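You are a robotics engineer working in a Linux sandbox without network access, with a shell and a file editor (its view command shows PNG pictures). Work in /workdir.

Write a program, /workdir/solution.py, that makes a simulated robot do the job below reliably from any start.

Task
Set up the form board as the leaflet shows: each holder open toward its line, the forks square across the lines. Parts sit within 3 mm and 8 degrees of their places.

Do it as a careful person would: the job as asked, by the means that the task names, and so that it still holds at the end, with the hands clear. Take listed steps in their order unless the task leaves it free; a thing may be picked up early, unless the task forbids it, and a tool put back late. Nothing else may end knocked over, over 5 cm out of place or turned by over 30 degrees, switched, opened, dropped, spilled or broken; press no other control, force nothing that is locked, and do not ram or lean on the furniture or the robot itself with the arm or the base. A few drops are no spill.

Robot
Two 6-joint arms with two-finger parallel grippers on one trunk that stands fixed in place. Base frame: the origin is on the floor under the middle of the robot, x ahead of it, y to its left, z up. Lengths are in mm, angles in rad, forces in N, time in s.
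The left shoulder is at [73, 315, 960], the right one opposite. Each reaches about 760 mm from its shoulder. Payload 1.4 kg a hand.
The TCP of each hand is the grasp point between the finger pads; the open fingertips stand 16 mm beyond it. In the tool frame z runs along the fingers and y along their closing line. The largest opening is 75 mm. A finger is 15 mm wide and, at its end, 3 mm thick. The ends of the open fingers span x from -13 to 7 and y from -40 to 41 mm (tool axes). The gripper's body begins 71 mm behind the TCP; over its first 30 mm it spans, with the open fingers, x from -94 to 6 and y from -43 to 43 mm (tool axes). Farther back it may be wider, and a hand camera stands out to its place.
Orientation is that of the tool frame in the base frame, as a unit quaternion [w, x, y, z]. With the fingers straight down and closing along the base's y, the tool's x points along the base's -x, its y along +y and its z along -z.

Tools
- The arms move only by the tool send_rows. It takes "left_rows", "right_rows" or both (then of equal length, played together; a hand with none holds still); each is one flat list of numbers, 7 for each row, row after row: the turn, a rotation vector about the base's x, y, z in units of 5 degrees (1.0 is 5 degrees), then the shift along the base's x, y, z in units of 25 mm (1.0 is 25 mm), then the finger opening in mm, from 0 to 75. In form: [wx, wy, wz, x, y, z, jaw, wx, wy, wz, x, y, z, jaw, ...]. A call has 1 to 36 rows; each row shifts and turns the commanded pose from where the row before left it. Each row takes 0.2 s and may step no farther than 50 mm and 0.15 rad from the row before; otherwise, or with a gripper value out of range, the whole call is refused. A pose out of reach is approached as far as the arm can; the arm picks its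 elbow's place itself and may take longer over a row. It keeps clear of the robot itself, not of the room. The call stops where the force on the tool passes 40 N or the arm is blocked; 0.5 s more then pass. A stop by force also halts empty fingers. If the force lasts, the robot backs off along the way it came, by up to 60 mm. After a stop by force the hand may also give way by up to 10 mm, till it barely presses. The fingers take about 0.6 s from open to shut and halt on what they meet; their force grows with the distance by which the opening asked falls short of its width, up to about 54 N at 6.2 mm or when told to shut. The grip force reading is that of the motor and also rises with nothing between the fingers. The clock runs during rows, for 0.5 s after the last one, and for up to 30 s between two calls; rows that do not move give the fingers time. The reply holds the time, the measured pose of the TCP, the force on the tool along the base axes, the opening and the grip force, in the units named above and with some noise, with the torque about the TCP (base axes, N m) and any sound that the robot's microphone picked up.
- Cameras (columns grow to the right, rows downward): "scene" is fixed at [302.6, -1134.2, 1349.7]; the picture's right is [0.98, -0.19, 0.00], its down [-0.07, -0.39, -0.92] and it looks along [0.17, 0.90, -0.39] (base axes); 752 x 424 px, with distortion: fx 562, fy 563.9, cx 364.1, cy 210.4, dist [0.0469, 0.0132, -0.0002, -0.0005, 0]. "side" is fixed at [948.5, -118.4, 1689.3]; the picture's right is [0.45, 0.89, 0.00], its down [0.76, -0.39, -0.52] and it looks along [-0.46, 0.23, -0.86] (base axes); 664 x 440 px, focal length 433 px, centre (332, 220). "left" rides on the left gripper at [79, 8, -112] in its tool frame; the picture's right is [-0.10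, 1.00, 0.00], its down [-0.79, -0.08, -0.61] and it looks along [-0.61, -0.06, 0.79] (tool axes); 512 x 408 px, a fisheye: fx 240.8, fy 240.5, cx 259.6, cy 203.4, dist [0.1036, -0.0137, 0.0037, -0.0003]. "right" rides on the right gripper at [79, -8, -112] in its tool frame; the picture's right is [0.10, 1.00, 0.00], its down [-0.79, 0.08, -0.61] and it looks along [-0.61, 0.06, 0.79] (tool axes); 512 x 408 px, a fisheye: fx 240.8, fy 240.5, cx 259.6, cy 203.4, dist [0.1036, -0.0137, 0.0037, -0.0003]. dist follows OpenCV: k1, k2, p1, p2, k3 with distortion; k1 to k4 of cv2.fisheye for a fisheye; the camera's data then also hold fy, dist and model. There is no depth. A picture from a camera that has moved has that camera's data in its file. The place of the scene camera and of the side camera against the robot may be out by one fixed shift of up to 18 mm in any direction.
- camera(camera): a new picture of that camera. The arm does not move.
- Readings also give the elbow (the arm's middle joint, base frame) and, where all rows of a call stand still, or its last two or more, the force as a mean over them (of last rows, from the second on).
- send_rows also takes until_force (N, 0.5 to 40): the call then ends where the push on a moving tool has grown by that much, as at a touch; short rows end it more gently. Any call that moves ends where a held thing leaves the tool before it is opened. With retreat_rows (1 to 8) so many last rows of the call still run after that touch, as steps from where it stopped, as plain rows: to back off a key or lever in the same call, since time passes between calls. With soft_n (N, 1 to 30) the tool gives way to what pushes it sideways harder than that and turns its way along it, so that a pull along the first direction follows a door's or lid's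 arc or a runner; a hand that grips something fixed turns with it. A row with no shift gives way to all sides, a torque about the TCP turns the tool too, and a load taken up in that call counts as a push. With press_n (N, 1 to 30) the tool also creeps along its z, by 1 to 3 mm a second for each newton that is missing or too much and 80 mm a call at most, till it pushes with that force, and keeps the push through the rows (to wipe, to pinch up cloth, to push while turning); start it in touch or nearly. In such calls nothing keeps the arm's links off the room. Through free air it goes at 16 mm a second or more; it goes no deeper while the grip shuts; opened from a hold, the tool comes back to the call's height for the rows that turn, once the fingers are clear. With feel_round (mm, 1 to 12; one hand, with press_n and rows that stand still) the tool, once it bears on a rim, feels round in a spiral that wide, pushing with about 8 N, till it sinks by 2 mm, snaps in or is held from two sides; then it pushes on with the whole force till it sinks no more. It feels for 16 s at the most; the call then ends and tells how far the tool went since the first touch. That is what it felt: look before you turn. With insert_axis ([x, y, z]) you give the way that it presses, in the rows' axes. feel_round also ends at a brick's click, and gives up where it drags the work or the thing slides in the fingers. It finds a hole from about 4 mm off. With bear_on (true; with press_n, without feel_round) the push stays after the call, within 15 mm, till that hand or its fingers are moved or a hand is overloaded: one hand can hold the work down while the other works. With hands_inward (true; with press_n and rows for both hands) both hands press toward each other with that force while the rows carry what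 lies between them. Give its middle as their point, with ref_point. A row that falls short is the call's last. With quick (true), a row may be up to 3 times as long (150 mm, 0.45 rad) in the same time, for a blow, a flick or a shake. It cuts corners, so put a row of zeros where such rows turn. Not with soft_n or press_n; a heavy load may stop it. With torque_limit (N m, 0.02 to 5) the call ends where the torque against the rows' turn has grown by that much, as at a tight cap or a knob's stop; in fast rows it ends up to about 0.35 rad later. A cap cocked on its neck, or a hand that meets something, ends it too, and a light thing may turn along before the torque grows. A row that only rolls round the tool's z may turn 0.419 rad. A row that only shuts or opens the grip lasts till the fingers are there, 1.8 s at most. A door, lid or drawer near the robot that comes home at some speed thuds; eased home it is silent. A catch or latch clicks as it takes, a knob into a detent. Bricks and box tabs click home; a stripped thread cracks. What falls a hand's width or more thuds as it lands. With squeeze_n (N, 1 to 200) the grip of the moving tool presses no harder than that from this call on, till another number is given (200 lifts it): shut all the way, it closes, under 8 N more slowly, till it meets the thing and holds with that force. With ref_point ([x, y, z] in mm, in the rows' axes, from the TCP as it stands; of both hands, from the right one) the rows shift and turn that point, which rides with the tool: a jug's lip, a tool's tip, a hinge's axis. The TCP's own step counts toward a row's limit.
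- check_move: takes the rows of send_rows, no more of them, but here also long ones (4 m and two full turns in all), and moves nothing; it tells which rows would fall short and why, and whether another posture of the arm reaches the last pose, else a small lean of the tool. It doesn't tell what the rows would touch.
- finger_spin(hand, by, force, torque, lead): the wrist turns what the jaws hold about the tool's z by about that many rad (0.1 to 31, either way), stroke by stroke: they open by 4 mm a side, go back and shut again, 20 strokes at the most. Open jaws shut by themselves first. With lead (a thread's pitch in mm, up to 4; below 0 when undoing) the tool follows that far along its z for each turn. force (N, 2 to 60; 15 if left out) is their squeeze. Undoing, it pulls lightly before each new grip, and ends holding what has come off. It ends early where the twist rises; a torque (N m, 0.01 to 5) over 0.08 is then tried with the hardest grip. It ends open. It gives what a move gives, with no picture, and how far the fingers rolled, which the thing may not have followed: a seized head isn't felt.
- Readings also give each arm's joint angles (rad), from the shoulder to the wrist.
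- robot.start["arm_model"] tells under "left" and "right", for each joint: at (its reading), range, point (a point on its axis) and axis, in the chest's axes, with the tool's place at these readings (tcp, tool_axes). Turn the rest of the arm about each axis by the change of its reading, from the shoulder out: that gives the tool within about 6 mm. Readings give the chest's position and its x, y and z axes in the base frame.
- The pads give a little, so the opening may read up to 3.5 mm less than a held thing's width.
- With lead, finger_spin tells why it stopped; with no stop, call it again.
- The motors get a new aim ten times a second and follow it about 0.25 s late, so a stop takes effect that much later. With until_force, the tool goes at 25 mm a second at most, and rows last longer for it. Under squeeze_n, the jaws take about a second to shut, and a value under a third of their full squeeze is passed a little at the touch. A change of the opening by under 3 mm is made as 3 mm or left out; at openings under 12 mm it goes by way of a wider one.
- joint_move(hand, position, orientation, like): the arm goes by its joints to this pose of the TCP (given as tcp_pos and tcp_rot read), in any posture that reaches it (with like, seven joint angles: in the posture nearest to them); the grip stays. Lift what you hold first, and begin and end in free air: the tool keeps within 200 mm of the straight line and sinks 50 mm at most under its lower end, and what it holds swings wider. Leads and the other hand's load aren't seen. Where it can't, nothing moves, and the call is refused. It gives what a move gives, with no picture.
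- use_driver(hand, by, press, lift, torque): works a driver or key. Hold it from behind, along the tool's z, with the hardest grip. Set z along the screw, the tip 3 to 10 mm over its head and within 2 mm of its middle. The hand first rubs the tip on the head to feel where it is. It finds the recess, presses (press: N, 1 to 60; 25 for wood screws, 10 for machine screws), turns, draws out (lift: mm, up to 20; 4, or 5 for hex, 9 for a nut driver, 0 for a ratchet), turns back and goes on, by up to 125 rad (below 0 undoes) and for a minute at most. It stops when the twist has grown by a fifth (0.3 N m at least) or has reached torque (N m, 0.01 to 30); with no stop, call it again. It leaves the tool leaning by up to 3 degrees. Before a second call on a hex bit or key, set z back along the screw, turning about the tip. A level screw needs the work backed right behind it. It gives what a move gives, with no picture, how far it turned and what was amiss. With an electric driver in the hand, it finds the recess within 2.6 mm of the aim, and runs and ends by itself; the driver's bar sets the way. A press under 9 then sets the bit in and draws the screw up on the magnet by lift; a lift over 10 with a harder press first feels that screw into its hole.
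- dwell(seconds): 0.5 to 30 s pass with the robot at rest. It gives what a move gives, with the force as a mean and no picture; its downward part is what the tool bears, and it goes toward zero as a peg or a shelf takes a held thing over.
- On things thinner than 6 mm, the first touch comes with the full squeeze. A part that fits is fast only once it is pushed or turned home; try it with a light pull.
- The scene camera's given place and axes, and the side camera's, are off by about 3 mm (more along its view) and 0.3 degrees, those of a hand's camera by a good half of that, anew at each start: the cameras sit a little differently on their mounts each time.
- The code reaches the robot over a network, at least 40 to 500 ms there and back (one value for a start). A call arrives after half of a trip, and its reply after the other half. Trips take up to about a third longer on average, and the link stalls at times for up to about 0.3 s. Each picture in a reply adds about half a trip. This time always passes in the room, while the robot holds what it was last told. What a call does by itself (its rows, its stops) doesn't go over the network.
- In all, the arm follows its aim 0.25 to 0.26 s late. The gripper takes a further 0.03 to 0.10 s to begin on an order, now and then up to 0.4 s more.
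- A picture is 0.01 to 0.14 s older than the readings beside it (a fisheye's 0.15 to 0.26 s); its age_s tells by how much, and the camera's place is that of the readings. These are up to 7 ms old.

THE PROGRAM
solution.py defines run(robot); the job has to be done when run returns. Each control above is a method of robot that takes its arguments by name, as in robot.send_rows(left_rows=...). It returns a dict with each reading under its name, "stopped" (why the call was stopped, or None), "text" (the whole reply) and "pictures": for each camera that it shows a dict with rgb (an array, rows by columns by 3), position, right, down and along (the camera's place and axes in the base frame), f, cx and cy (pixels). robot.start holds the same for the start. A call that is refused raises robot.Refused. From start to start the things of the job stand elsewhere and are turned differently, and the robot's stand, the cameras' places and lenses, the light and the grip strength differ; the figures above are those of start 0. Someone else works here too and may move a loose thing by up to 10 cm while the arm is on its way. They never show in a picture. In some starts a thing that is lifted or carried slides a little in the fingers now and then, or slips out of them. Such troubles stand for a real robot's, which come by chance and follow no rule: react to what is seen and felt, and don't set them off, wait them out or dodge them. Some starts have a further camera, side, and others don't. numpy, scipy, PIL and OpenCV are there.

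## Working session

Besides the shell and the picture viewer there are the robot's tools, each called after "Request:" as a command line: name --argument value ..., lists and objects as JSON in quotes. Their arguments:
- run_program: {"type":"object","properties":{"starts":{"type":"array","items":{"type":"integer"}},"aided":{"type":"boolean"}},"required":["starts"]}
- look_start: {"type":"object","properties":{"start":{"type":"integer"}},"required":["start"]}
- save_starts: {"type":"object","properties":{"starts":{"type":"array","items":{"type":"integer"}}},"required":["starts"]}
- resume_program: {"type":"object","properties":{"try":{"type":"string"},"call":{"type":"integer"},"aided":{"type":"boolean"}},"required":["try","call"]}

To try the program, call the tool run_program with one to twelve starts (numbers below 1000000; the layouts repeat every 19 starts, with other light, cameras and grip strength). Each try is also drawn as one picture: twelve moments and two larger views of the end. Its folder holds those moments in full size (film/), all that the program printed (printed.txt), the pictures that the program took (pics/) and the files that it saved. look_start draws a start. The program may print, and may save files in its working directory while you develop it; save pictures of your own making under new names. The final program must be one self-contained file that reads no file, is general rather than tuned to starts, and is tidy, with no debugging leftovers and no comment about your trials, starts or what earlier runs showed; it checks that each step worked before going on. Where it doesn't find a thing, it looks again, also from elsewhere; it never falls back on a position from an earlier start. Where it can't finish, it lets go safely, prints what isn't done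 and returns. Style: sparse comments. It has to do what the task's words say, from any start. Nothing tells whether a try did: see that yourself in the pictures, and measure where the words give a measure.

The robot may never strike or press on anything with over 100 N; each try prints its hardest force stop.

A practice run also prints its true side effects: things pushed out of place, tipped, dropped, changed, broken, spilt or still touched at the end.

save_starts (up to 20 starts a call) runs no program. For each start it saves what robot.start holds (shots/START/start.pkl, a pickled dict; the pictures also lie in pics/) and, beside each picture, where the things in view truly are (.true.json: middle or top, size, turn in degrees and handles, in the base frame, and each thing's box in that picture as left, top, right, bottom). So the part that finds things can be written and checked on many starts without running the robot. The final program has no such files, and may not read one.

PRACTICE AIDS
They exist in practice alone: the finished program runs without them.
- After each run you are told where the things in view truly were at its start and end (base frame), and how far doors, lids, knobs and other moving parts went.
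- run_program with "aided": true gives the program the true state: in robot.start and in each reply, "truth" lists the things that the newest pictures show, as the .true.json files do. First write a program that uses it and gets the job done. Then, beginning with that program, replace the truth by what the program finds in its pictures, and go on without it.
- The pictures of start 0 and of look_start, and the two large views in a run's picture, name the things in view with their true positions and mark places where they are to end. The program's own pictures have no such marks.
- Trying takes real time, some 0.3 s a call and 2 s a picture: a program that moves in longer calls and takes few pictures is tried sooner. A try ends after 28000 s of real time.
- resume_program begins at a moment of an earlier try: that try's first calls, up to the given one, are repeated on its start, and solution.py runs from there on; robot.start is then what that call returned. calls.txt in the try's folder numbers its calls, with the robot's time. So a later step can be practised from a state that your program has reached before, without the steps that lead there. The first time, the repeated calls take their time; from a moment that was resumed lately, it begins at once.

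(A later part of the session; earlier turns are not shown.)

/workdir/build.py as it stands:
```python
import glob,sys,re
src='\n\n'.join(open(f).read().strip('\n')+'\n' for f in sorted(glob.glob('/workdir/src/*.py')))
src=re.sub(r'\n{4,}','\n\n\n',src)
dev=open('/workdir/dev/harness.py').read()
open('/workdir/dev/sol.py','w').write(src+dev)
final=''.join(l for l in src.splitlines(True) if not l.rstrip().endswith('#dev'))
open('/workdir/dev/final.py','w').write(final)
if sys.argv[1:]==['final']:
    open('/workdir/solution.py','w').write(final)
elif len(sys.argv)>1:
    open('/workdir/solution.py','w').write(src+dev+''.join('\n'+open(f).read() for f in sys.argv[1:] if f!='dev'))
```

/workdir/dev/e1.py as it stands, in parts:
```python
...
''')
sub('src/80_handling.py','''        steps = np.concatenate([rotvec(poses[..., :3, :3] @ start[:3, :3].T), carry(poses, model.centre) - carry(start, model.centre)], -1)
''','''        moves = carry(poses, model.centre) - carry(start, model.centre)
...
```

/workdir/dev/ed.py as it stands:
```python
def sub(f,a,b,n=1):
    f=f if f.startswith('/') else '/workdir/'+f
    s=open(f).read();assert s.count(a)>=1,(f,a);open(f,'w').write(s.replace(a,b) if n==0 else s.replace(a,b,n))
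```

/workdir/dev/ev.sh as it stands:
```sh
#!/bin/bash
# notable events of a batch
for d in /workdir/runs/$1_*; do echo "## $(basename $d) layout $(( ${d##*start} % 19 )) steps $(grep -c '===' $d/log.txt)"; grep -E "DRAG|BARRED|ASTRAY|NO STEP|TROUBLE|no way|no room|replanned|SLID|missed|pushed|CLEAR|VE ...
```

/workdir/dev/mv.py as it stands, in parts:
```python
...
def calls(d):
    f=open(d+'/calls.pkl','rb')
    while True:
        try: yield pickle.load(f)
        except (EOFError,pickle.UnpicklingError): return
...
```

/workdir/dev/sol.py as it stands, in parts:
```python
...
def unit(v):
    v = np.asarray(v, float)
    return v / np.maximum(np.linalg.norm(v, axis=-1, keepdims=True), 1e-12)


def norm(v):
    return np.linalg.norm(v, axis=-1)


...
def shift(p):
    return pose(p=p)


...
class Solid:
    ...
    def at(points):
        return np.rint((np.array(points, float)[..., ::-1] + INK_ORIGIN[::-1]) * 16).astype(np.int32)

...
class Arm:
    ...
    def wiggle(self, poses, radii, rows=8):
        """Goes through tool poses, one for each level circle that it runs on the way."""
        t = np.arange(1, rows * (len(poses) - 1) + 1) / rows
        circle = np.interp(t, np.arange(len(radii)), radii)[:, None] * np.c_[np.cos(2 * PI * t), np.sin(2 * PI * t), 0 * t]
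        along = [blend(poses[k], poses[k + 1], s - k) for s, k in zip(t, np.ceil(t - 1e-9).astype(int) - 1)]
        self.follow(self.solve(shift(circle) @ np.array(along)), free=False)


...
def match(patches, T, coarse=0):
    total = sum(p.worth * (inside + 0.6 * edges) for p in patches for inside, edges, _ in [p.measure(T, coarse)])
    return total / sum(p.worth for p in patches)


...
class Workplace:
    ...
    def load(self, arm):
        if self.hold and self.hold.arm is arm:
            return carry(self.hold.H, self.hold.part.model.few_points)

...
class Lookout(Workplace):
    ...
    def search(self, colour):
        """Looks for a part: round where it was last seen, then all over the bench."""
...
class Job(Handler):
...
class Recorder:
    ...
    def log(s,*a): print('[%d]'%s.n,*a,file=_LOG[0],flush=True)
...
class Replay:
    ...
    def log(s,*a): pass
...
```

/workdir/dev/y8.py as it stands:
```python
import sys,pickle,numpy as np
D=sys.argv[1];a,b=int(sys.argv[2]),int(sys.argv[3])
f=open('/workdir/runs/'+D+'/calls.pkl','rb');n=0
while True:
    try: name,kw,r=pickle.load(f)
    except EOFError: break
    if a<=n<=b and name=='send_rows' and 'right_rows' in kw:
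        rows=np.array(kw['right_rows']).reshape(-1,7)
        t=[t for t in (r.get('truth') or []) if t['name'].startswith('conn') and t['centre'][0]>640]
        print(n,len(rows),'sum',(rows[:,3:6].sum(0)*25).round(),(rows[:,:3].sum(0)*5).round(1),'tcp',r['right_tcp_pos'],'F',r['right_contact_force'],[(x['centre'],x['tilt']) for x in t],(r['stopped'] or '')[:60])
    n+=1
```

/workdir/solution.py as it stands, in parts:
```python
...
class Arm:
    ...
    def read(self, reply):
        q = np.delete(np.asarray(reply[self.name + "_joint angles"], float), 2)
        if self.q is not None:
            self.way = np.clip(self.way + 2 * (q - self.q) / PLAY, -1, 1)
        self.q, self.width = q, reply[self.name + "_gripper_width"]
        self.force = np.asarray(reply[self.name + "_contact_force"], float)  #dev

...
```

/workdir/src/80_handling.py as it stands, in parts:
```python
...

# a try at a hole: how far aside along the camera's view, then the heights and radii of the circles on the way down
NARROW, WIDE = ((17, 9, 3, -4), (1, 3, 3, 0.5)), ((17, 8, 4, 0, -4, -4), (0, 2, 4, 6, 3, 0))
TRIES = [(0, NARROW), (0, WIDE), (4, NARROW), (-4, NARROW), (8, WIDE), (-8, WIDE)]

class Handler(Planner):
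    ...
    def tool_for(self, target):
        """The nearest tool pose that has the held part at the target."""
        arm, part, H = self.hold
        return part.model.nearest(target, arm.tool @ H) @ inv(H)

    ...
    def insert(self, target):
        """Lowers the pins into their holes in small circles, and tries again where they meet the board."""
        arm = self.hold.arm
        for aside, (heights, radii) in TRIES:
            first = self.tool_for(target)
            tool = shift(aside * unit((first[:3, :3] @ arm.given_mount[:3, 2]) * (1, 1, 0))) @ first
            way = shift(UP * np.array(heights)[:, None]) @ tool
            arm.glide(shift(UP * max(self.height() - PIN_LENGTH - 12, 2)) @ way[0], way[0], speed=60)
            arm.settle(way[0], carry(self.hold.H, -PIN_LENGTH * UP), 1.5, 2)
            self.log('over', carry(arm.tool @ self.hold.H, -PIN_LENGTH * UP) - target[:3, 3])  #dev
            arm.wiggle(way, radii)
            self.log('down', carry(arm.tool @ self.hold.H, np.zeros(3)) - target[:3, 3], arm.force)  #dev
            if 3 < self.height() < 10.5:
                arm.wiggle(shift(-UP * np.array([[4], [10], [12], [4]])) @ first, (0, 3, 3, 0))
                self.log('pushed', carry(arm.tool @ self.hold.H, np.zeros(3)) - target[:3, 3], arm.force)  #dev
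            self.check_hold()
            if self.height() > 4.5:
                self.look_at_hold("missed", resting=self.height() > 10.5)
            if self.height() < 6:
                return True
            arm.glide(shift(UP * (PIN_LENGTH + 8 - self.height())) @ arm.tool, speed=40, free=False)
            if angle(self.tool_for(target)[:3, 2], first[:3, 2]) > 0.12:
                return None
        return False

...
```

```bash
cd /workdir/dev && awk -F'[][]' '$2>=425 && $2<=640' ../runs/033_start265/log.txt | sed -E 's/ +/ /g' | cut -c1-200 | grep -v "^\[[0-9]*\] view" | head -90
```

```text
[427] released black [-74.7 34.8 9. ] tilt 0 yaw 88.4 [0.65 0.25 0.6 0.25 1. ] err [ 0.3 -0.2 0.9] tilt 0/0 dyaw -0.6 
[435] review black [-74.67 34.84 8.95] [0.18 0.22 0.99 0.65] [0.53 0.28 0.29 0.25 1. ] [0.32 0.02]
[435] inspected black [-74.7 34.6 8.6] tilt 0 yaw 89.2 [0.6 0.38 0.34 0.25 2. ] err [ 0.3 -0.4 0.6] tilt 0/0 dyaw 0.2 
[435] === black [-74 34 8] tilt 0 right cost 1.7 tool tilt 0 grasp at [ 5. 0. 12.] dir [ 0. 0. -1.] y [0. 1. 0.] DIRECT [66. 70. 0.] t 814 cpu 100
[438] before pick black [-74.7 34.6 8.6] tilt 0 yaw 89.3 [0.6 0.31 0.46 0.25 3. ] err [ 0.3 -0.4 0.6] tilt 0/0 dyaw 0.3 
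[440] at grasp [-0.03 -0.15 0.06 0.35 -0.44 0.09] opening 36
[441] gripped 13.0 of 13.6
[442] hold gripped w 13.0 stay [0.1 0.2 0.2] alt [ 5.1 -0.8 1.8] gain 0.16 of 0.33 err [ 0.5 -0.2 0.5] tilt 0/0 dyaw -0.1
[449] hold carried w 13.0 SLID [ 7.1 -1.1 1.5] alt [ 7.1 -1.1 1.5] gain 0.23 of 0.53 err [ 0.2 -2.9 -1.7] tilt 7/0 dyaw 2.7
[449] no room at tool pose [inf]
[449] replanned [-75. 35. 0.] 7.269196427987196
[452] hold carried w 13.0 stay [0. 0.1 0. ] alt [-1.7 -0.9 2.3] gain 0.03 of 0.44 err [ 2.3 2.2 -1.7] tilt 0/8 dyaw 2.9
[453] over [-0.58 -0.88 2.67]
[455] down [-1.03 0.46 2.36] [-1.8 -1. 3.4]
[459] released black [-75. 35.1 8.2] tilt 0 yaw 29.8 [0.65 0.32 0.45 0.25 1. ] err [0. 0.1 0.2] tilt 0/0 dyaw -0.2 
[465] inspected black [-75.1 35. 8.7] tilt 0 yaw -150.7 [0.87 0.58 0.46 0.25 2. ] err [-0.1 0.1 0.7] tilt 0/0 dyaw -0.7 
[465] === black [-75 35 8] tilt 0 right cost 1.9 tool tilt 8 grasp at [ 0. 0. 12.] dir [-0.1 0. -1. ] y [0. 1. 0.] DIRECT [66. 70. 0.] t 874 cpu 108
[468] before pick black [-75.1 35. 8.7] tilt 0 yaw -150.3 [0.76 0.46 0.47 0.25 3. ] err [-0.1 0. 0.7] tilt 0/0 dyaw -0.3 
[471] at grasp [-0.04 -0.15 -0.1 -0.79 0.1 -0.11] opening 36
[472] gripped 13.0 of 13.6
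[473] hold gripped w 13.0 stay [0.1 0.5 0.2] alt [11.2 -1.1 3.2] gain 0.08 of 0.36 err [ 0.1 0.6 -0.4] tilt 0/0 dyaw -0.3
[478] hold carried w 13.0 stay [0. 0.1 0. ] alt [12.7 -2.2 4.5] gain 0.14 of 0.26 err [ 0.5 0.3 -0.9] tilt 0/0 dyaw 0.1
[479] over [ 0.16 -0.5 3.59]
[481] down [0.55 0.72 0.45] [-4.7 -2. 1.5]
[485] released black [66.6 70.1 7.7] tilt 0 yaw 89.8 [0.59 0.35 0.36 0.25 1. ] err [ 0.6 0.1 -0.3] tilt 0/0 dyaw -0.2 SITS
[485] === black [ 25 308 9] tilt 0 left cost 8.0 tool tilt 22 grasp at [-5. 0. 12.] dir [ 0.4 0. -0.9] y [0. 1. 0.] RELAY [-75. 35. 0.] t 912 cpu 112
[490] before pick black [ 25.1 308.2 9.1] tilt 0 yaw -0.6 [0.8 0.59 0.36 0.25 4. ] err [0.2 0.1 1.1] tilt 0/0 dyaw -0.6 
[492] at grasp [ 0.17 -0.13 -0.18 -1.09 0.06 -1.24] opening 36
[493] gripped 13.0 of 13.6
[494] hold gripped w 13.0 stay [-0.3 0.7 0.3] alt [ 2.7 -1.2 -2.1] gain -0.01 of 0.11 noreg err [-1.5 0.9 -1.3] tilt 0/0 dyaw 0.1
[499] hold carried w 13.0 stay [0. 0.1 0.1] alt [ 0. -3.5 0. ] gain 0.04 of 0.10 err [ 0.7 1.7 -2.7] tilt 0/0 dyaw 0.3
[501] over [-0.87 0.26 2.01]
[503] down [ 4.66 -6.01 12. ] [ 3.5 -3.6 4.1]
[504] hold missed w 13.0 stay [ 0.1 0.4 -0.3] alt [-0.8 -4.1 0.5] gain 0.02 of 0.27 noreg err [-0.2 2. -2.9] tilt 1/2 dyaw -0.7
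[508] over [-0.26 1.88 4.03]
[512] down [ 6.01 -8.65 12.44] [ 3.8 -4.7 2.2]
[513] hold missed w 13.0 stay [ 0. 0.2 -0.2] alt [-0.5 -3.9 -0.2] gain 0.04 of 0.25 noreg err [ 0.4 1.6 -2.5] tilt 3/3 dyaw -1.7
[517] over [ 0.72 -2.83 3.47]
[519] down [ 3.98 -9.09 12.33] [ 3.3 -3.5 3.4]
[520] hold missed w 13.0 SLID [-0.6 -3.8 -0.5] alt [-0.6 -3.8 -0.5] gain 0.04 of 0.59 err [-0.5 -0.7 -0.8] tilt 2/2 dyaw -1.3
[524] over [1.16 1.92 5.41]
[526] down [ 6.53 -4.28 14.58] [-1.7 0. 5. ]
[527] hold missed w 13.0 stay [ 0.1 -0.1 0.2] alt [-0. -0.5 0.7] gain 0.03 of 0.58 err [ 0.1 -1.6 0.1] tilt 2/2 dyaw -0.9
[531] over [-1.8 -5.95 0.37]
[535] down [ 5.96 -17.01 14.38] [ 7.9 -8. 2.7]
[536] hold missed w 13.0 stay [-0.1 -0.1 0.1] alt [-0.3 -0.4 0.5] gain 0.02 of 0.65 err [-0.4 -1.6 0. ] tilt 2/2 dyaw -1.0
[540] over [-0.09 9.19 1.2 ]
[544] down [ 6.75 -0.7 13.78] [ 2.9 -2.1 2.9]
[545] hold missed w 13.0 stay [ 0.1 -0. 0.1] alt [ 0.2 -0.2 0.4] gain 0.01 of 0.57 err [ 0.1 -1.1 -1. ] tilt 2/2 dyaw -0.9
[547] replanned [-81.61 117.38 13.99] None
[550] hold carried w 13.0 stay [0. 0.2 0.1] alt [ 0.2 -0.1 0.6] gain 0.01 of 0.85 err [ 0.9 0.2 -0.6] tilt 23/23 dyaw -1.8
[556] review black [-78.97 118.88 21.39] [-0.69 -0.09 1. 0.8 ] [0.41 0.29 0.36 0.02 1. ] [26.38 1.01]
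[556] released black [-54.7 132. 18.8] tilt 86 yaw 174.9 [0.7 0.51 0.44 0.25 1. ] err [-2.2 -0.6 5.7] tilt 86/90 dyaw -30.1 
[562] review black [-54.73 132.04 18.79] [0.15 0.15 1. 0.7 ] [0.8 0.61 0.18 0.25 1. ] [4.25 0.26]
[562] inspected black [-53.2 133.9 13.8] tilt 90 yaw -50.4 [0.84 0.66 0.26 0.25 2. ] err [-1.1 2.2 -0.1] tilt 90/90 dyaw -75.4 
[562] === black [125 361 9] tilt 0 left cost 8.0 tool tilt 22 grasp at [-5. 0. 12.] dir [ 0.4 0. -0.9] y [0. 1. 0.] RELAY [-75. 35. 0.] t 1057 cpu 127
[565] before pick black [125.1 362.1 9.4] tilt 0 yaw -179.6 [0.64 0.43 0.43 0.25 4. ] err [0. 0.1 1.3] tilt 0/0 dyaw 0.4 
[567] at grasp [ 0.22 0.36 -0.37 0.71 -0.22 -0.48] opening 36
[568] gripped 13.0 of 13.6
[569] hold gripped w 13.0 stay [-0.2 0.4 0.1] alt [1.8 1.6 2.1] gain 0.05 of 0.13 err [ 0.5 -0. 1.2] tilt 1/0 dyaw -0.1
[574] hold carried w 13.0 stay [0. 0. 0.] alt [ 0.6 -0.6 1.1] gain 0.04 of 0.52 err [-0.2 0.3 0.6] tilt 2/2 dyaw -0.6
[576] over [ 0.36 -0.11 4.21]
[578] down [ 0.38 -0.2 0.69] [ 0.7 -0.7 0.8]
[582] released black [-74.7 34.8 9.1] tilt 0 yaw 90.1 [0.66 0.29 0.58 0.25 1. ] err [ 0.3 -0.2 1.1] tilt 0/0 dyaw -0.9 
[590] inspected black [-74.7 34.7 8.7] tilt 0 yaw -90.1 [0.6 0.37 0.34 0.25 2. ] err [ 0.3 -0.3 0.7] tilt 0/0 dyaw -1.1 
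[590] === black [-74 34 8] tilt 0 right cost 2.5 tool tilt 23 grasp at [ 0. 0. 12.] dir [ 0.4 0. -0.9] y [0. 1. 0.] DIRECT [ 35. -155. 0.] t 1113 cpu 134
[593] before pick black [-74.7 34.7 8.4] tilt 0 yaw -89.3 [0.67 0.38 0.47 0.25 3. ] err [ 0.3 -0.3 0.3] tilt 0/0 dyaw -0.3 
[597] at grasp [-0.44 0.1 0.5 1.16 2.1 0.73] opening 36
[598] gripped 13.0 of 13.6
[599] hold gripped w 13.0 stay [-0.1 -0.4 -0.3] alt [-0.9 -0.2 -0.8] gain 0.07 of 0.37 err [ 0.4 0.6 -0.1] tilt 0/0 dyaw 0.6
[604] hold carried w 13.0 stay [0. 0. 0.] alt [-0.5 -0.6 1. ] gain 0.03 of 0.48 err [ 0.3 -0.2 -0. ] tilt 0/1 dyaw -0.1
[605] over [-0.96 -0.55 3.03]
[607] down [0.42 0.29 0.96] [-0.8 -0.6 5.1]
[611] released black [ 35.1 -154.8 9. ] tilt 0 yaw 44.2 [0.71 0.42 0.46 0.25 1. ] err [0.1 0.2 0.9] tilt 0/0 dyaw -0.8 SITS
[611] === black [ 75 362 8] tilt 0 left cost 2.2 tool tilt 15 grasp at [ 5. 0. 12.] dir [ 0.3 0. -1. ] y [0. 1. 0.] DIRECT [ 0. 140. 0.] t 1154 cpu 139
[616] before pick black [ 75. 362.2 9.3] tilt 0 yaw -0.1 [0.75 0.64 0.27 0.25 4. ] err [-0.1 0.2 1.3] tilt 0/0 dyaw -0.1 
[618] at grasp [ 0.24 0.05 -0.19 0.17 0.36 -0.7 ] opening 36
[619] gripped 13.0 of 13.6
[620] hold gripped w 13.0 stay [ 0.1 -0.9 -0.6] alt [ 5. -0.4 -1.2] gain 0.01 of 0.55 err [0.8 0. 0. ] tilt 0/1 dyaw -0.4
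[625] hold carried w 13.0 stay [ 0. -0.1 -0.1] alt [-2.3 -0.5 0.7] gain 0.03 of 0.59 err [ 0.7 -0.1 0.7] tilt 1/1 dyaw 0.2
[627] over [-0.36 1.43 2.82]
[629] down [1.75 1.06 0.53] [ 4. -4.7 1.7]
[633] released black [ 0.1 139.7 9.1] tilt 0 yaw -1.8 [0.53 0.26 0.35 0.25 1. ] err [ 0.1 -0.3 1.1] tilt 0/0 dyaw -1.8 SITS
[633] === black [ 75 308 8] tilt 0 left cost 8.2 tool tilt 15 grasp at [-5. 0. 12.] dir [ 0.3 0. -1. ] y [0. 1. 0.] RELAY [-75. 35. 0.] t 1193 cpu 142
[636] before pick black [ 75.1 308.2 9.1] tilt 0 yaw 179.8 [0.73 0.53 0.32 0.25 4. ] err [0.1 0.3 1.1] tilt 0/0 dyaw -0.2 
[639] at grasp [-0.07 -0.04 -0.09 0.28 -0.15 1.28] opening 36
[640] gripped 13.0 of 13.6
```

```bash
cd /workdir/dev && export OMP_NUM_THREADS=1; cat > y9.py <<'EOF'
import sys,pickle,numpy as np
D=sys.argv[1];a,b=int(sys.argv[2]),int(sys.argv[3]);at=np.array(eval(sys.argv[4]));hand=sys.argv[5]
f=open('/workdir/runs/'+D+'/calls.pkl','rb');n=0
while True:
    try: name,kw,r=pickle.load(f)
    except EOFError: break
    if a<=n<=b and name=='send_rows' and hand+'_rows' in kw:
        rows=np.array(kw[hand+'_rows']).reshape(-1,7)
        t=sorted(r.get('truth') or [],key=lambda t:np.linalg.norm(np.array(t['centre'])[:2]-at[:2]))[:1]
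        print(n,len(rows),'sum',(rows[:,3:6].sum(0)*25).round(),'tcp',r[hand+'_tcp_pos'],'F',r[hand+'_contact_force'],[(np.array(x['centre'])-at,x['tilt'],x['yaw']) for x in t],np.round(np.delete(r[hand+'_joint angles'],2)*1e3))
    n+=1
EOF
python3 y9.py 033_start265 497 546 "(385,-115,783)" left | cut -c1-200; echo; python3 y9.py 033_start265 572 579 "(385,-115,783)" left | cut -c1-200
```

```text
498 28 sum [-105. -278.  -10.] tcp [382.5, -121.2, 823.0] F [-3.0, 3.8, -0.7] [(array([ 0.,  0., 38.]), 0, -180.0)] [ 894.  946. 1072.  778. 1335. -668.]
500 6 sum [  0.   4. -24.] tcp [382.4, -121.6, 803.6] F [0.8, 1.0, 1.9] [(array([ 0.,  0., 19.]), 0, 180.0)] [ 895.  969. 1110.  717. 1340. -668.]
501 2 sum [  4. -11.  24.] tcp [381.1, -123.7, 805.1] F [-0.2, 1.2, -2.5] [(array([-2., -2., 19.]), 0, 180.0)] [ 899.  967. 1108.  716. 1337. -668.]
503 25 sum [  2.   8. -30.] tcp [388.0, -127.3, 799.7] F [3.5, -3.6, 4.1] [(array([ 4., -7., 15.]), 2, 180.0)] [ 892.  979. 1114.  672. 1333. -668.]
505 4 sum [  2. -10.  36.] tcp [385.4, -127.1, 808.1] F [0.6, -0.4, -2.6] [(array([ 2., -5., 21.]), 1, 180.0)] [ 895.  969. 1096.  709. 1333. -667.]
506 4 sum [ -8.  12. -30.] tcp [381.9, -120.2, 801.2] F [-3.1, 2.6, 0.6] [(array([ 0.,  1., 16.]), 1, -179.0)] [ 899.  962. 1131.  698. 1351. -653.]
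507 2 sum [ 1. -4. 11.] tcp [382.4, -121.3, 805.5] F [-3.7, 5.2, -0.5] [(array([ 0.,  0., 20.]), 0, -179.0)] [ 899.  962. 1114.  714. 1349. -653.]
508 2 sum [-1.  2. -3.] tcp [382.5, -121.4, 805.5] F [-0.7, 2.0, 0.3] [(array([ 0.,  0., 20.]), 0, -179.0)] [ 899.  962. 1114.  714. 1349. -653.]
510 36 sum [ -0.   1. -23.] tcp [387.0, -130.8, 799.0] F [-4.8, 7.9, 4.3] [(array([ 5., -9., 15.]), 3, -179.0)] [ 899.  967. 1145.  627. 1340. -651.]
512 5 sum [ 5. -2. 14.] tcp [388.7, -130.1, 799.8] F [3.8, -4.7, 2.2] [(array([ 5., -9., 15.]), 3, -179.0)] [ 895.  967. 1140.  632. 1339. -653.]
514 4 sum [  4. -11.  32.] tcp [387.1, -130.1, 808.3] F [-0.2, 0.1, -2.8] [(array([ 4., -8., 22.]), 3, -180.0)] [ 897.  955. 1127.  660. 1339. -653.]
515 5 sum [-10.  11. -30.] tcp [383.1, -125.6, 802.1] F [0.8, 0.1, 1.2] [(array([ 1., -4., 17.]), 1, -179.0)] [ 902.  974. 1107.  698. 1354. -639.]
516 2 sum [ 1. -4. 10.] tcp [382.8, -126.0, 804.9] F [-0.9, 2.2, 0.8] [(array([ 1., -4., 19.]), 0, -179.0)] [ 904.  976. 1093.  714. 1354. -637.]
517 2 sum [ 1. -2.  8.] tcp [383.1, -126.9, 805.5] F [2.9, -2.9, -0.5] [(array([ 1., -5., 19.]), 1, -179.0)] [ 904.  974. 1093.  712. 1354. -637.]
519 25 sum [  4.   3. -24.] tcp [388.0, -130.8, 799.7] F [3.3, -3.5, 3.4] [(array([  4., -11.,  15.]), 2, -179.0)] [ 899.  986. 1101.  668. 1346. -637.]
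521 4 sum [ 1. -9. 34.] tcp [384.9, -130.6, 806.4] F [-0.5, 1.0, -2.5] [(array([ 2., -9., 20.]), 1, -179.0)] [ 902.  979. 1082.  705. 1346. -635.]
522 5 sum [ -5.  24. -30.] tcp [382.5, -114.3, 799.5] F [-0.7, 0.6, 1.1] [(array([-2.,  6., 15.]), 1, -179.0)] [ 892.  951. 1157.  688. 1356. -646.]
523 2 sum [10. -7. 24.] tcp [386.7, -116.8, 804.9] F [-1.6, 1.8, -2.3] [(array([ 2.,  3., 19.]), 1, -179.0)] [ 888.  949. 1141.  691. 1358. -646.]
524 2 sum [ -8.   4. -10.] tcp [385.2, -116.6, 804.4] F [0.3, 0.1, -0.4] [(array([ 1.,  3., 19.]), 0, -179.0)] [ 888.  949. 1141.  695. 1351. -644.]
526 25 sum [  2.  -1. -21.] tcp [390.3, -122.2, 799.2] F [-1.7, 0.0, 5.0] [(array([ 6., -2., 14.]), 2, -179.0)] [ 887.  958. 1155.  639. 1349. -644.]
528 4 sum [  4. -13.  37.] tcp [389.0, -124.0, 808.5] F [-0.4, 0.9, -2.3] [(array([ 6., -3., 22.]), 2, -179.0)] [ 892.  955. 1122.  681. 1351. -644.]
529 5 sum [-11.   2. -29.] tcp [383.6, -126.9, 800.8] F [-2.0, 3.2, -0.1] [(array([ 2., -5., 15.]), 0, -178.0)] [ 904.  993. 1075.  719. 1360. -630.]
530 2 sum [-0. -2. 17.] tcp [380.0, -123.6, 800.7] F [0.6, 1.2, -2.0] [(array([-2., -2., 15.]), 1, -178.0)] [ 906.  991. 1073.  742. 1361. -630.]
531 2 sum [ 1. -4.  1.] tcp [381.3, -127.2, 801.3] F [-0.9, 2.2, -1.4] [(array([-1., -5., 15.]), 0, -179.0)] [ 908.  988. 1082.  721. 1356. -630.]
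533 36 sum [ -1.   5. -34.] tcp [387.0, -136.2, 799.1] F [-6.5, 9.4, 3.1] [(array([  6., -14.,  15.]), 3, -178.0)] [ 909.  988. 1101.  649. 1356. -627.]
535 5 sum [ 5. -2. 14.] tcp [387.9, -136.2, 800.4] F [7.9, -8.0, 2.7] [(array([  6., -14.,  14.]), 2, -179.0)] [ 908.  997. 1079.  670. 1356. -632.]
537 4 sum [10. -7. 32.] tcp [389.9, -133.6, 808.3] F [-0.9, 0.6, -2.8] [(array([  5., -14.,  22.]), 2, -179.0)] [ 902.  993. 1051.  710. 1356. -630.]
538 6 sum [-12.  28. -30.] tcp [383.5, -111.9, 800.4] F [1.3, -1.7, 0.6] [(array([-1.,  8., 15.]), 0, -179.0)] [ 887.  941. 1175.  679. 1353. -651.]
539 2 sum [ 6. -1. 17.] tcp [384.3, -108.9, 800.6] F [2.7, -3.4, -1.1] [(array([ 0., 11., 15.]), 1, -179.0)] [ 881.  939. 1176.  684. 1353. -651.]
540 2 sum [-4. -4.  0.] tcp [382.8, -110.8, 801.1] F [3.6, -2.9, -0.7] [(array([ 0., 10., 15.]), 1, -179.0)] [ 887.  937. 1176.  682. 1353. -653.]
542 36 sum [ -4.   2. -33.] tcp [387.9, -120.3, 798.9] F [-3.3, 5.6, 5.7] [(array([ 6.,  1., 15.]), 3, -179.0)] [ 888.  939. 1194.  614. 1351. -648.]
544 5 sum [ 5. -2. 13.] tcp [389.3, -119.8, 799.6] F [2.9, -2.1, 2.9] [(array([ 6.,  1., 15.]), 2, -179.0)] [ 887.  941. 1189.  618. 1351. -649.]
546 4 sum [10. -7. 32.] tcp [390.1, -117.5, 807.5] F [0.0, -0.2, -2.8] [(array([ 5.,  2., 21.]), 2, -179.0)] [ 881.  932. 1169.  654. 1349. -649.]

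573 35 sum [-208. -327.  -31.] tcp [378.0, -115.2, 815.0] F [-2.5, 2.7, 0.1] [(array([-4.,  6., 29.]), 2, -179.0)] [ 895.  948. 1098.  775. 1347. -644.]
575 5 sum [  5.  -1. -17.] tcp [383.0, -118.9, 801.2] F [-0.3, 0.4, 1.6] [(array([ 1.,  3., 15.]), 1, -179.0)] [ 895.  969. 1119.  710. 1356. -646.]
576 2 sum [  4. -11.  23.] tcp [383.1, -121.4, 804.5] F [-1.7, 2.4, -2.0] [(array([ 1.,  1., 18.]), 0, -179.0)] [ 897.  967. 1108.  716. 1347. -648.]
578 25 sum [  3.   8. -30.] tcp [384.5, -120.8, 786.5] F [0.7, -0.7, 0.8] [(array([0., 0., 1.]), 0, -179.0)] [ 892.  991. 1138.  660. 1346. -648.]
579 5 sum [-0. -0.  1.] tcp [384.5, -121.0, 786.7] F [1.4, -1.8, -0.6] [(array([0., 0., 0.]), 0, -179.0)] [ 894.  991. 1138.  660. 1346. -651.]
```

```bash
cd /workdir/dev && cat > s1.py <<'EOF'
import glob,re,collections,numpy as np
seqs=[]
for d in sorted(glob.glob('/workdir/runs/0[23]*/log.txt')):
    run=int(d.split('/')[-2][:3])
    if run<21: continue
    cur=None;hd=None
    for l in open(d):
        l=re.sub(' +',' ',l)
        if '===' in l: hd=l
        if 'hold carried' in l: cur=[];seqs.append((d.split('/')[-2],hd,cur))
        m=re.match(r'\[(\d+)\] (over|down|pushed) \[([^\]]*)\]',l)
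        if m and cur is not None: cur.append((m[2],int(m[1]),np.array(m[3].split(),float)))
cnt=collections.Counter()
for d,hd,c in seqs:
    n=sum(x[0]=='over' for x in c)
    if n: cnt[n]+=1
    if n>1:
        ov=[x for x in c if x[0]=='over'];dn=[x for x in c if x[0]=='down']
        print(d,ov[0][1],' '.join(hd.split()[2:3]),re.search(r'(left|right) cost \S+ tool tilt \d+',hd)[0] if 'cost' in hd else '',' | '.join('%.0f,%.0f>%.0f,%.0f,%.0f'%(*o[2][:2],*e[2]) for o,e in zip(ov,dn)))
print(cnt)
EOF
python3 s1.py | cut -c1-220
```

```text
021_start106 315 orange left cost 1.3 tool tilt 22 -0,1>7,-3,14 | -0,-0>-0,-2,1
021_start128 152 yellow right cost 0.2 tool tilt 0 -0,-2>8,8,15 | -0,-2>-3,1,1
022_start153 151 white left cost 0.9 tool tilt 37 1,-0>6,-11,14 | -0,-1>-1,0,-0
022_start158 191 blue right cost 4.5 tool tilt 15 1,1>2,2,18 | 0,-1>2,0,-1
022_start158 298 white left cost 1.1 tool tilt 45 -0,0>-0,-1,11 | 0,1>0,-1,-0
024_start167 490 black left cost 7.6 tool tilt 0 -0,1>5,-6,15 | 1,0>-1,-2,3
028_start172 457 black left cost 4.1 tool tilt 37 0,1>6,-8,15 | -1,2>-1,-1,1
028_start176 220 white left cost 0.9 tool tilt 37 1,-0>7,-10,14 | 1,0>-1,-1,-0
028_start178 340 orange left cost 0.7 tool tilt 22 1,0>7,-7,17 | -0,0>-1,-1,-1
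028_start182 476 orange left cost 1.4 tool tilt 22 -0,1>7,-3,15 | -1,-1>-1,-2,0
033_start265 501 black left cost 8.0 tool tilt 22 -1,0>5,-6,12 | -0,2>6,-9,12 | 1,-3>4,-9,12 | 1,2>7,-4,15 | -2,-6>6,-17,14 | -0,9>7,-1,14
033_start296 423 white left cost 1.3 tool tilt 45 -1,0>6,-8,15 | -0,1>0,-1,-0
Counter({1: 632, 2: 11, 6: 1})
```

```bash
cd /workdir/dev && export OMP_NUM_THREADS=1; awk -F'[][]' '$2>=183 && $2<=345' ../runs/033_start296/log.txt | sed -E 's/ +/ /g' | cut -c1-170 | grep -v "^\[[0-9]*\] view" | head -50; python3 y8.py 033_start296 186 196 | cut -c1-200
```

```text
[183] released blue [118.2 70.1 13.3] tilt 0 yaw 179.9 [1.08 0.64 0.59 0.25 1. ] err [0.2 0.1 1.1] tilt 0/0 dyaw -0.1 SITS
[183] === DRAG yellow [204.13 -60.14 -1.87] [-26.11 -88.05 0. ] [ 0.42 -0.53 0.74 198.37 -0.89 -0.4 0.22 -46.93 0.18 -0.75 -0.64 27.76]
[188] review yellow [204.13 -60.14 -1.87] [ 0.33 -0. 1. 1.02] [1.17 0.74 0.58 0.13 1. ] [5.25 0.03]
[188] before pick yellow [208.5 -57.2 -1.6] tilt 89 yaw 81.9 [1.15 0.76 0.59 0.25 1. ] err [3.3 2.4 0.4] tilt 89/90 dyaw -1.1 
[194] dragged [-15.59 -5.97 -0. ] [8.3 4. 2.1]
[199] review yellow [194.47 -62.58 -1.58] [ 0.02 -0.01 1. 1.15] [1.07 0.66 0.54 0.16 1. ] [13.47 0.01]
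[202] inspected yellow [208.2 -59.2 -2.3] tilt 89 yaw 82.0 [1.08 0.68 0.53 0.25 2. ] err [-0.9 -0.6 -0.4] tilt 89/90 dyaw -0.0 
[202] === DRAG yellow [208.23 -59.23 -2.26] [-30.14 -99.42 0. ] [ -0.15 0.6 0.78 202.97 0.97 -0.06 0.23 -50.82 0.19 0.8 -0.57 26.51]
[205] before pick yellow [208.7 -58.5 -2.6] tilt 89 yaw 82.0 [1.07 0.67 0.64 0.25 3. ] err [-0.4 0.1 -0.7] tilt 89/90 dyaw -0.0 
[216] dragged [ -28.72 -100.65 0. ] [5.4 3.2 4.3]
[224] inspected yellow [ 182. -152.6 -2.2] tilt 88 yaw 76.0 [0.98 0.69 0.49 0.07 2. ] err [-0.1 -0.6 -0.3] tilt 88/90 dyaw -1.0 
[224] === DRAG yellow [ 181.96 -152.62 -2.17] [ -3.77 -59.13 0. ] [ -0.12 0.7 0.71 175. 0.99 0.04 0.12 -142.07 0.06 0.72 -0.7 28.5 ]
[227] before pick yellow [ 182.4 -152.6 -2.4] tilt 89 yaw 76.4 [1.04 0.71 0.59 0.25 2. ] err [ 0.3 -0.6 -0.5] tilt 89/90 dyaw -0.6 
[236] dragged [ -3.18 -57.1 0. ] [8.2 2. 3.7]
[244] inspected yellow [ 179.9 -205.1 -2. ] tilt 88 yaw 73.3 [0.89 0.59 0.6 0.04 2. ] err [-0.1 0.1 -0.1] tilt 88/90 dyaw -0.7 
[244] === yellow [ 179 -205 -1] tilt 88 right cost 30.5 tool tilt 46 grasp at [0. 9. 7.] dir [-0. -0.7 0.7] y [ 1. -0. 0.] RELAY [-149. -458. -2.] t 434 cpu 56
[247] before pick yellow [ 180.2 -205.4 -2.5] tilt 89 yaw 73.1 [0.96 0.72 0.59 0.17 2. ] err [ 0.2 -0.2 -0.5] tilt 89/90 dyaw -0.9 
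[251] at grasp [-0.05 0.39 -0.21 0.17 1.59 -0.92] opening 75
[252] gripped 46.1 of 45.6
[256] review yellow [ 180.17 -205.37 -2.45] [0.32 0.04 0.82 0.96] [0.87 0.53 0.55 0.02 1. ] [6.38 0.19]
[256] released yellow [ 184.9 -201.3 -2.3] tilt 89 yaw 84.7 [0.92 0.64 0.52 0.25 1. ] err [-1.3 -0.9 -0.4] tilt 89/90 dyaw -0.3 
[262] inspected yellow [ 185.4 -200.7 -1.8] tilt 88 yaw 84.7 [1.01 0.57 0.62 0.08 2. ] err [-0.7 -0.3 0.1] tilt 88/90 dyaw -0.3 
[262] === DRAG yellow [ 185.45 -200.74 -1.77] [ -22.35 -107.33 0. ] [ -0.04 0.7 0.71 181.33 1. -0.01 0.07 -189.62 0.06 0.72 -0.7 28.89]
[265] before pick yellow [ 185.7 -200.7 -2.4] tilt 90 yaw 84.3 [1.09 0.63 0.69 0.12 2. ] err [-0.5 -0.2 -0.4] tilt 90/90 dyaw -0.7 
[276] dragged [ -22.15 -105.99 -0. ] [5.8 1.5 4.9]
[284] inspected yellow [ 167.2 -300.5 -1.5] tilt 88 yaw 78.2 [0.92 0.62 0.64 0.07 2. ] err [ 0.1 -0.7 0.4] tilt 88/90 dyaw -0.8 
[284] === yellow [ 167 -300 -1] tilt 88 right cost 26.5 tool tilt 47 grasp at [0. 9. 7.] dir [-0. -0.7 0.7] y [ 1. -0. 0.] RELAY [-174. -430. -2.] t 498 cpu 60
[287] before pick yellow [ 167.1 -300.8 -1.8] tilt 89 yaw 78.1 [1. 0.59 0.75 0.08 3. ] err [ 0. -1. 0.1] tilt 89/90 dyaw -0.9 
[291] at grasp [-0.14 -0.02 0.01 -1.15 0.64 -0.87] opening 68
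[292] gripped 45.2 of 45.6
[293] hold gripped w 45.2 stay [ 0.4 -0.5 -0.4] alt [5.2 1.2 1.3] gain 0.08 of 0.65 err [-0.2 -0.5 -0.1] tilt 89/90 dyaw -0.7
[296] TROUBLE 0 Stopped('stopped in row 8 (right hand): the held thing left the tool; the commanded pose is now the measured one')
[304] inspected yellow [ -37.3 -428.5 -1.7] tilt 90 yaw 117.5 [1.24 0.71 0.84 0.25 2. ] err [ 0.4 -0.5 0.3] tilt 90/90 dyaw -0.5 
[304] === yellow [ -37 -428 -1] tilt 90 right cost 6.5 tool tilt 53 grasp at [ 0. -9. 7.] dir [ 0. 0.6 -0.8] y [ 1. -0. 0.] RELAY [ -55. -208. 14.] t 525 cpu 63
[307] before pick yellow [ -36.9 -428.4 -1.3] tilt 90 yaw 118.4 [1.26 0.72 0.86 0.25 3. ] err [ 0.8 -0.4 0.7] tilt 90/90 dyaw 0.4 
[309] at grasp [-0.2 0.15 -0.02 0.18 -0.02 -0.41] opening 68
[310] gripped 45.2 of 45.6
[311] hold gripped w 45.2 stay [0.4 0.1 0. ] alt [ 0.5 -0.2 0.5] gain 0.02 of 1.14 noreg err [0.9 0.1 0.7] tilt 90/90 dyaw 1.2
[315] hold carried w 45.2 stay [-0. -0. -0.] alt [2.8 3. 5.2] gain 0.13 of 0.67 err [-1.2 3.6 -0.8] tilt 1/3 dyaw -0.2
[321] released yellow [ -53.7 -212. 26. ] tilt 0 yaw -166.2 [1.21 0.6 0.92 0.25 1. ] err [ 0.3 -0. -0.2] tilt 0/0 dyaw 0.8 
[330] inspected yellow [ -53.8 -212. 25.8] tilt 0 yaw -166.7 [1.29 0.71 0.93 0.25 3. ] err [ 0.2 0. -0.4] tilt 0/0 dyaw 0.3 
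[330] === yellow [ -53 -211 25] tilt 0 right cost 0.2 tool tilt 0 grasp at [ 9. 0. 16.] dir [ 0. 0. -1.] y [-0. -1. 0.] DIRECT [ -90. -202. 0.] t 566 cpu 67
[333] before pick yellow [ -53.8 -212. 25.8] tilt 0 yaw -166.6 [1.29 0.72 0.92 0.25 4. ] err [ 0.2 0. -0.4] tilt 0/0 dyaw 0.4 
[337] at grasp [ 0.02 -0.12 -0.15 -0.18 0.87 -0.57] opening 58
[338] gripped 35.4 of 35.6
[339] hold gripped w 35.4 stay [-0.3 -0.6 -0.3] alt [ 4. -1.3 0.2] gain 0.06 of 1.00 err [ 0.4 -0.7 -0.6] tilt 0/0 dyaw 0.3
[343] hold carried w 35.4 stay [-0. -0.1 -0.1] alt [ 3.1 -1.8 1.9] gain 0.08 of 0.73 err [-0.5 -0.2 -1. ] tilt 0/1 dyaw 0.1
187 30 sum [ 496.  471. -182.] [-65.  -19.  153.1] tcp [756.0, -89.1, 825.1] F [4.0, 0.8, 0.7] [([678.0, 20.0, 768.0], 0), ([761.0, -109.0, 758.0], 90)] 
189 6 sum [  1.   2. -23.] [ 0.3  1.  -0.5] tcp [757.5, -86.2, 806.0] F [-7.7, -3.4, 2.6] [([678.0, 20.0, 768.0], 0), ([761.0, -109.0, 758.0], 90)] 
190 2 sum [0. 2. 1.] [-0.  -0.1  0.4] tcp [758.2, -83.9, 806.1] F [0.8, 0.7, 1.5] [([678.0, 20.0, 768.0], 0), ([761.0, -109.0, 758.0], 90)] 
191 2 sum [ 5.  0. 21.] [ 0.7 -1.8 -0. ] tcp [760.7, -84.2, 817.2] F [1.5, 0.5, -2.4] [([678.0, 20.0, 768.0], 0), ([761.0, -109.0, 758.0], 90)] 
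192 4 sum [-17.  -8. -54.] [-1.8  6.8  0. ] tcp [754.6, -86.3, 798.5] F [-1.0, -0.6, 3.3] [([678.0, 20.0, 768.0], 0), ([761.0, -109.0, 758.0], 90)] 
193 4 sum [-17.  -5. -37.] [-1.4  5.9  0. ] tcp [758.2, -84.7, 803.6] F [-1.0, -1.0, 5.5] [([678.0, 20.0, 768.0], 0), ([762.0, -109.0, 758.0], 90)] 
194 4 sum [ -6. -14.   1.] [ 0.  -0.  -0.9] tcp [742.4, -93.2, 772.3] F [8.3, 4.0, 2.1] [([678.0, 20.0, 768.0], 0), ([765.0, -108.0, 758.0], 90)] 
196 9 sum [ 28.  22. 109.] [ 2.4 -9.6  1.6] tcp [744.0, -89.6, 822.4] F [6.7, 2.6, -1.9] [([678.0, 20.0, 768.0], 0), ([765.0, -108.0, 758.0], 90)] 
```

```bash
cd /workdir/dev && python3 - <<'EOF'
from ed import sub
sub('src/80_handling.py','''# a try at a hole: how far aside along the camera's view, then the heights and radii of the circles on the way down
''','''# a try at a hole: how far aside along the camera's view, how far back against the last skid on the board,
# then the heights and radii of the circles on the way down
''')
sub('src/80_handling.py','''TRIES = [(0, NARROW), (0, WIDE), (4, NARROW), (-4, NARROW), (8, WIDE), (-8, WIDE)]''',
'''TRIES = [(0, 0, NARROW), (0, 0, WIDE), (0, 3, NARROW), (4, 2, NARROW), (-4, 2, NARROW), (8, 2, WIDE), (-8, 2, WIDE)]''')
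sub('src/80_handling.py','''        arm = self.hold.arm
        for aside, (heights, radii) in TRIES:
            first = self.tool_for(target)
            tool = shift(aside * unit((first[:3, :3] @ arm.given_mount[:3, 2]) * (1, 1, 0))) @ first
''','''        arm, skid = self.hold.arm, np.zeros(3)
        for aside, back, (heights, radii) in TRIES:
            first = self.tool_for(target)
            tool = shift(aside * unit((first[:3, :3] @ arm.given_mount[:3, 2]) * (1, 1, 0)) - back * unit(skid)) @ first
''')
sub('src/80_handling.py','''            arm.wiggle(way, radii)
''','''            arm.wiggle(way, radii)
            skid = (arm.tool - tool)[:3, 3] * (1, 1, 0)
''')
EOF
cd /workdir && cat > dev/y10.py <<'EOF'
TRIES[0]=(11,0,NARROW);TRIES[1]=(-11,0,NARROW)
_op=Job.open_places
Job.open_places=lambda s:[p for p in _op(s) if p[0] in ('white','orange')]
EOF
python3 build.py dev/y10.py && cd dev && python3 lint.py
```

```text
never read: []
undefined self top
[]
['        self.ink = np.log(rgb.min(2) + 8)', '        paper = np.minimum(a, b)[np.arange(len(k)), k] > np.log(0.45 * self.white)', '        image = np.log(cut(self.image) + 40)', '            return match([patch], tool @ poses, coarse) - 0.03 * np.log1p(norm(change(poses, H, covariance)) ** 2 / 2)'] 2475
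```

Request:
run_program --starts '[223,224]' --aided true

```text
start 223: the program ran to its end; ended at 533 s after 318 calls; force stops 0; side effects: none; picture: runs/034_start223/film.png
truly, at the start (base frame, mm): clip nest middle [531.0, 312.0, 753.0], turned 20.0 degrees; clip nest middle [470.0, 312.0, 753.0], turned 90.0 degrees; guide post middle [721.0, 443.0, 776.0], turned -142.0 degrees; guide post middle [341.0, 174.0, 776.0], turned -32.0 degrees; guide post middle [410.0, 310.0, 767.0], turned -93.0 degrees; guide post middle [532.0, 551.0, 776.0], turned -22.0 degrees; routing fork middle [535.0, 412.0, 783.0], turned -90.0 degrees; routing fork middle [535.0, 358.0, 783.0], turned -90.0 degrees; routing fork middle [585.0, 412.0, 783.0], turned -90.0 degrees; routing fork middle [585.0, 358.0, 783.0], turned -90.0 degrees; routing fork middle [635.0, 412.0, 783.0], turned -90.0 degrees; connector holder middle [571.0, -219.0, 767.0], turned -121.0 degrees; connector holder middle [453.0, -414.0, 762.0], turned 144.0 degrees; connector holder middle [737.0, -281.0, 762.0], turned 135.0 degrees; connector holder middle [474.0, -346.0, 762.0], turned -90.0 degrees
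truly, at the end (base frame, mm): clip nest middle [420.0, -98.0, 768.0], turned -29.0 degrees; clip nest middle [510.0, 72.0, 768.0], turned 46.0 degrees; guide post middle [455.0, -11.0, 782.0], turned -151.0 degrees; guide post middle [539.0, -58.0, 782.0], turned -65.0 degrees; guide post middle [483.0, 38.0, 782.0], turned 30.0 degrees; guide post middle [535.0, 144.0, 782.0], turned -74.0 degrees; routing fork middle [535.0, 412.0, 783.0], turned -90.0 degrees; routing fork middle [535.0, 358.0, 783.0], turned -90.0 degrees; routing fork middle [585.0, 412.0, 783.0], turned -90.0 degrees; routing fork middle [585.0, 358.0, 783.0], turned -90.0 degrees; routing fork middle [635.0, 412.0, 783.0], turned -90.0 degrees; connector holder middle [571.0, -219.0, 767.0], turned -121.0 degrees; connector holder middle [453.0, -414.0, 762.0], turned 144.0 degrees; connector holder middle [737.0, -281.0, 762.0], turned 135.0 degrees; connector holder middle [474.0, -346.0, 762.0], turned -90.0 degrees
VERDICT BAD [('red', [0.0, 200.0], np.float64(473.0), 149), ('blue', [118.0, 70.0], np.float64(343.8), 121)] [472.95 149.  ]
calls 318 clock 533.3 cpu 62

start 224: the program ran to its end; ended at 516 s after 305 calls; force stops 0; side effects: none; picture: runs/034_start224/film.png
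truly, at the start (base frame, mm): clip nest middle [294.0, 299.0, 762.0], turned 109.0 degrees; clip nest middle [561.0, 313.0, 762.0], turned -52.0 degrees; guide post middle [500.0, 304.0, 776.0], turned -170.0 degrees; guide post middle [627.0, -140.0, 777.0], turned -111.0 degrees; guide post middle [678.0, 39.0, 776.0], turned -110.0 degrees; guide post middle [403.0, 291.0, 776.0], turned 34.0 degrees; routing fork middle [485.0, 212.0, 783.0], turned -90.0 degrees; routing fork middle [485.0, 158.0, 783.0], turned -90.0 degrees; routing fork middle [535.0, 212.0, 783.0], turned -90.0 degrees; routing fork middle [535.0, 158.0, 783.0], turned -90.0 degrees; routing fork middle [585.0, 212.0, 783.0], turned -90.0 degrees; connector holder middle [356.0, -409.0, 758.0], turned 179.0 degrees; connector holder middle [282.0, -389.0, 758.0], turned -17.0 degrees; connector holder middle [562.0, -537.0, 762.0], turned 59.0 degrees; connector holder middle [288.0, -230.0, 765.0], turned -170.0 degrees
truly, at the end (base frame, mm): clip nest middle [460.0, -128.0, 768.0], turned 150.0 degrees; clip nest middle [370.0, -298.0, 768.0], turned -44.0 degrees; guide post middle [485.0, -56.0, 782.0], turned -168.0 degrees; guide post middle [489.0, -258.0, 782.0], turned -108.0 degrees; guide post middle [405.0, -211.0, 782.0], turned -147.0 degrees; guide post middle [433.0, -162.0, 782.0], turned 0.0 degrees; routing fork middle [485.0, 212.0, 783.0], turned -90.0 degrees; routing fork middle [485.0, 158.0, 783.0], turned -90.0 degrees; routing fork middle [535.0, 212.0, 783.0], turned -90.0 degrees; routing fork middle [535.0, 158.0, 783.0], turned -90.0 degrees; routing fork middle [585.0, 212.0, 783.0], turned -90.0 degrees; connector holder middle [356.0, -409.0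, 758.0], turned 179.0 degrees; connector holder middle [282.0, -389.0, 758.0], turned -17.0 degrees; connector holder middle [562.0, -537.0, 762.0], turned 59.0 degrees; connector holder middle [288.0, -230.0, 765.0], turned -170.0 degrees
VERDICT BAD [('red', [0.0, 200.0], np.float64(328.6), 100), ('blue', [118.0, 70.0], np.float64(326.5), 170)] [463.11 170.  ]
calls 305 clock 516.2 cpu 55
```

```bash
cd /workdir/dev && python3 s1.py | grep -E "^034" | cut -c1-200; ./ev.sh 034 8 120 | grep -v "hold missed"
```

```text
034_start223 69 white left cost 4.2 tool tilt 39 -7,7>1,6,14 | 10,-6>17,-8,14 | -4,3>1,-0,-0
034_start223 132 white left cost 1.6 tool tilt 32 11,-0>19,-10,14 | -10,-1>-4,-7,14 | -3,5>0,-1,0
034_start223 169 orange right cost 1.3 tool tilt 30 5,-9>11,-3,15 | -4,10>3,17,15 | -3,-2>1,1,-0
034_start223 203 orange left cost 0.8 tool tilt 22 4,11>8,7,16 | -4,-10>3,-13,14 | -3,1>-0,0,0
034_start223 238 orange left cost 1.8 tool tilt 41 5,9>14,6,14 | -7,-7>1,-11,14 | -4,2>0,-1,-0
034_start223 275 orange left cost 4.1 tool tilt 52 10,2>20,-3,13 | -11,-3>-2,-8,14
034_start224 71 white left cost 0.7 tool tilt 30 8,-8>14,-15,14 | -9,10>0,-1,5
034_start224 104 white left cost 1.7 tool tilt 53 5,-9>10,-19,12 | -6,12>-1,2,13 | -2,4>1,-1,-1
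034_start224 141 orange right cost 1.5 tool tilt 30 0,-11>9,-8,12 | -3,11>5,15,13 | -3,-1>-0,0,-2
034_start224 175 orange left cost 0.9 tool tilt 22 4,10>9,3,15 | -5,-9>-1,-15,14 | -2,2>1,0,1
034_start224 208 orange left cost 2.9 tool tilt 37 2,-10>9,-19,14 | -2,11>4,1,14
034_start224 228 orange left cost 2.9 tool tilt 37 4,-11>8,-13,11 | -4,10>-2,6,12 | -3,1>2,-2,11 | 1,-2>3,-4,3
034_start224 272 orange left cost 3.3 tool tilt 53 6,-8>12,-18,14 | -9,10>-2,-0,8
## 034_start223 layout 14 steps 7
## 034_start224 layout 15 steps 6
[83] pushed [ 0.83 -0.24 0.14] [ 3.6 -4.4 -2.8]
```

```bash
cd /workdir && python3 build.py final && cp solution.py dev/final_b.py && grep -nE "#dev|robot\.log|self\.log|open\(|pickle|truth" solution.py; python3 -c "import ast;ast.parse(open('solution.py').read())"; wc -l solution.py
cat > dev/judge.py <<'EOF'
"""judge unaided runs from the pasted 'at the end' truth in the run folder, if it is there"""
import glob,sys
for d in sorted(glob.glob('/workdir/runs/%s_*'%sys.argv[1])): print(d, sorted(x.split('/')[-1] for x in glob.glob(d+'/*')))
EOF
python3 dev/judge.py 029 | head -2
```

```text
2475 solution.py
/workdir/runs/029_start201 ['calls.txt', 'film', 'film.png', 'pics', 'printed.txt', 'solution.py']
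/workdir/runs/029_start202 ['calls.txt', 'film', 'film.png', 'pics', 'printed.txt', 'solution.py']
```

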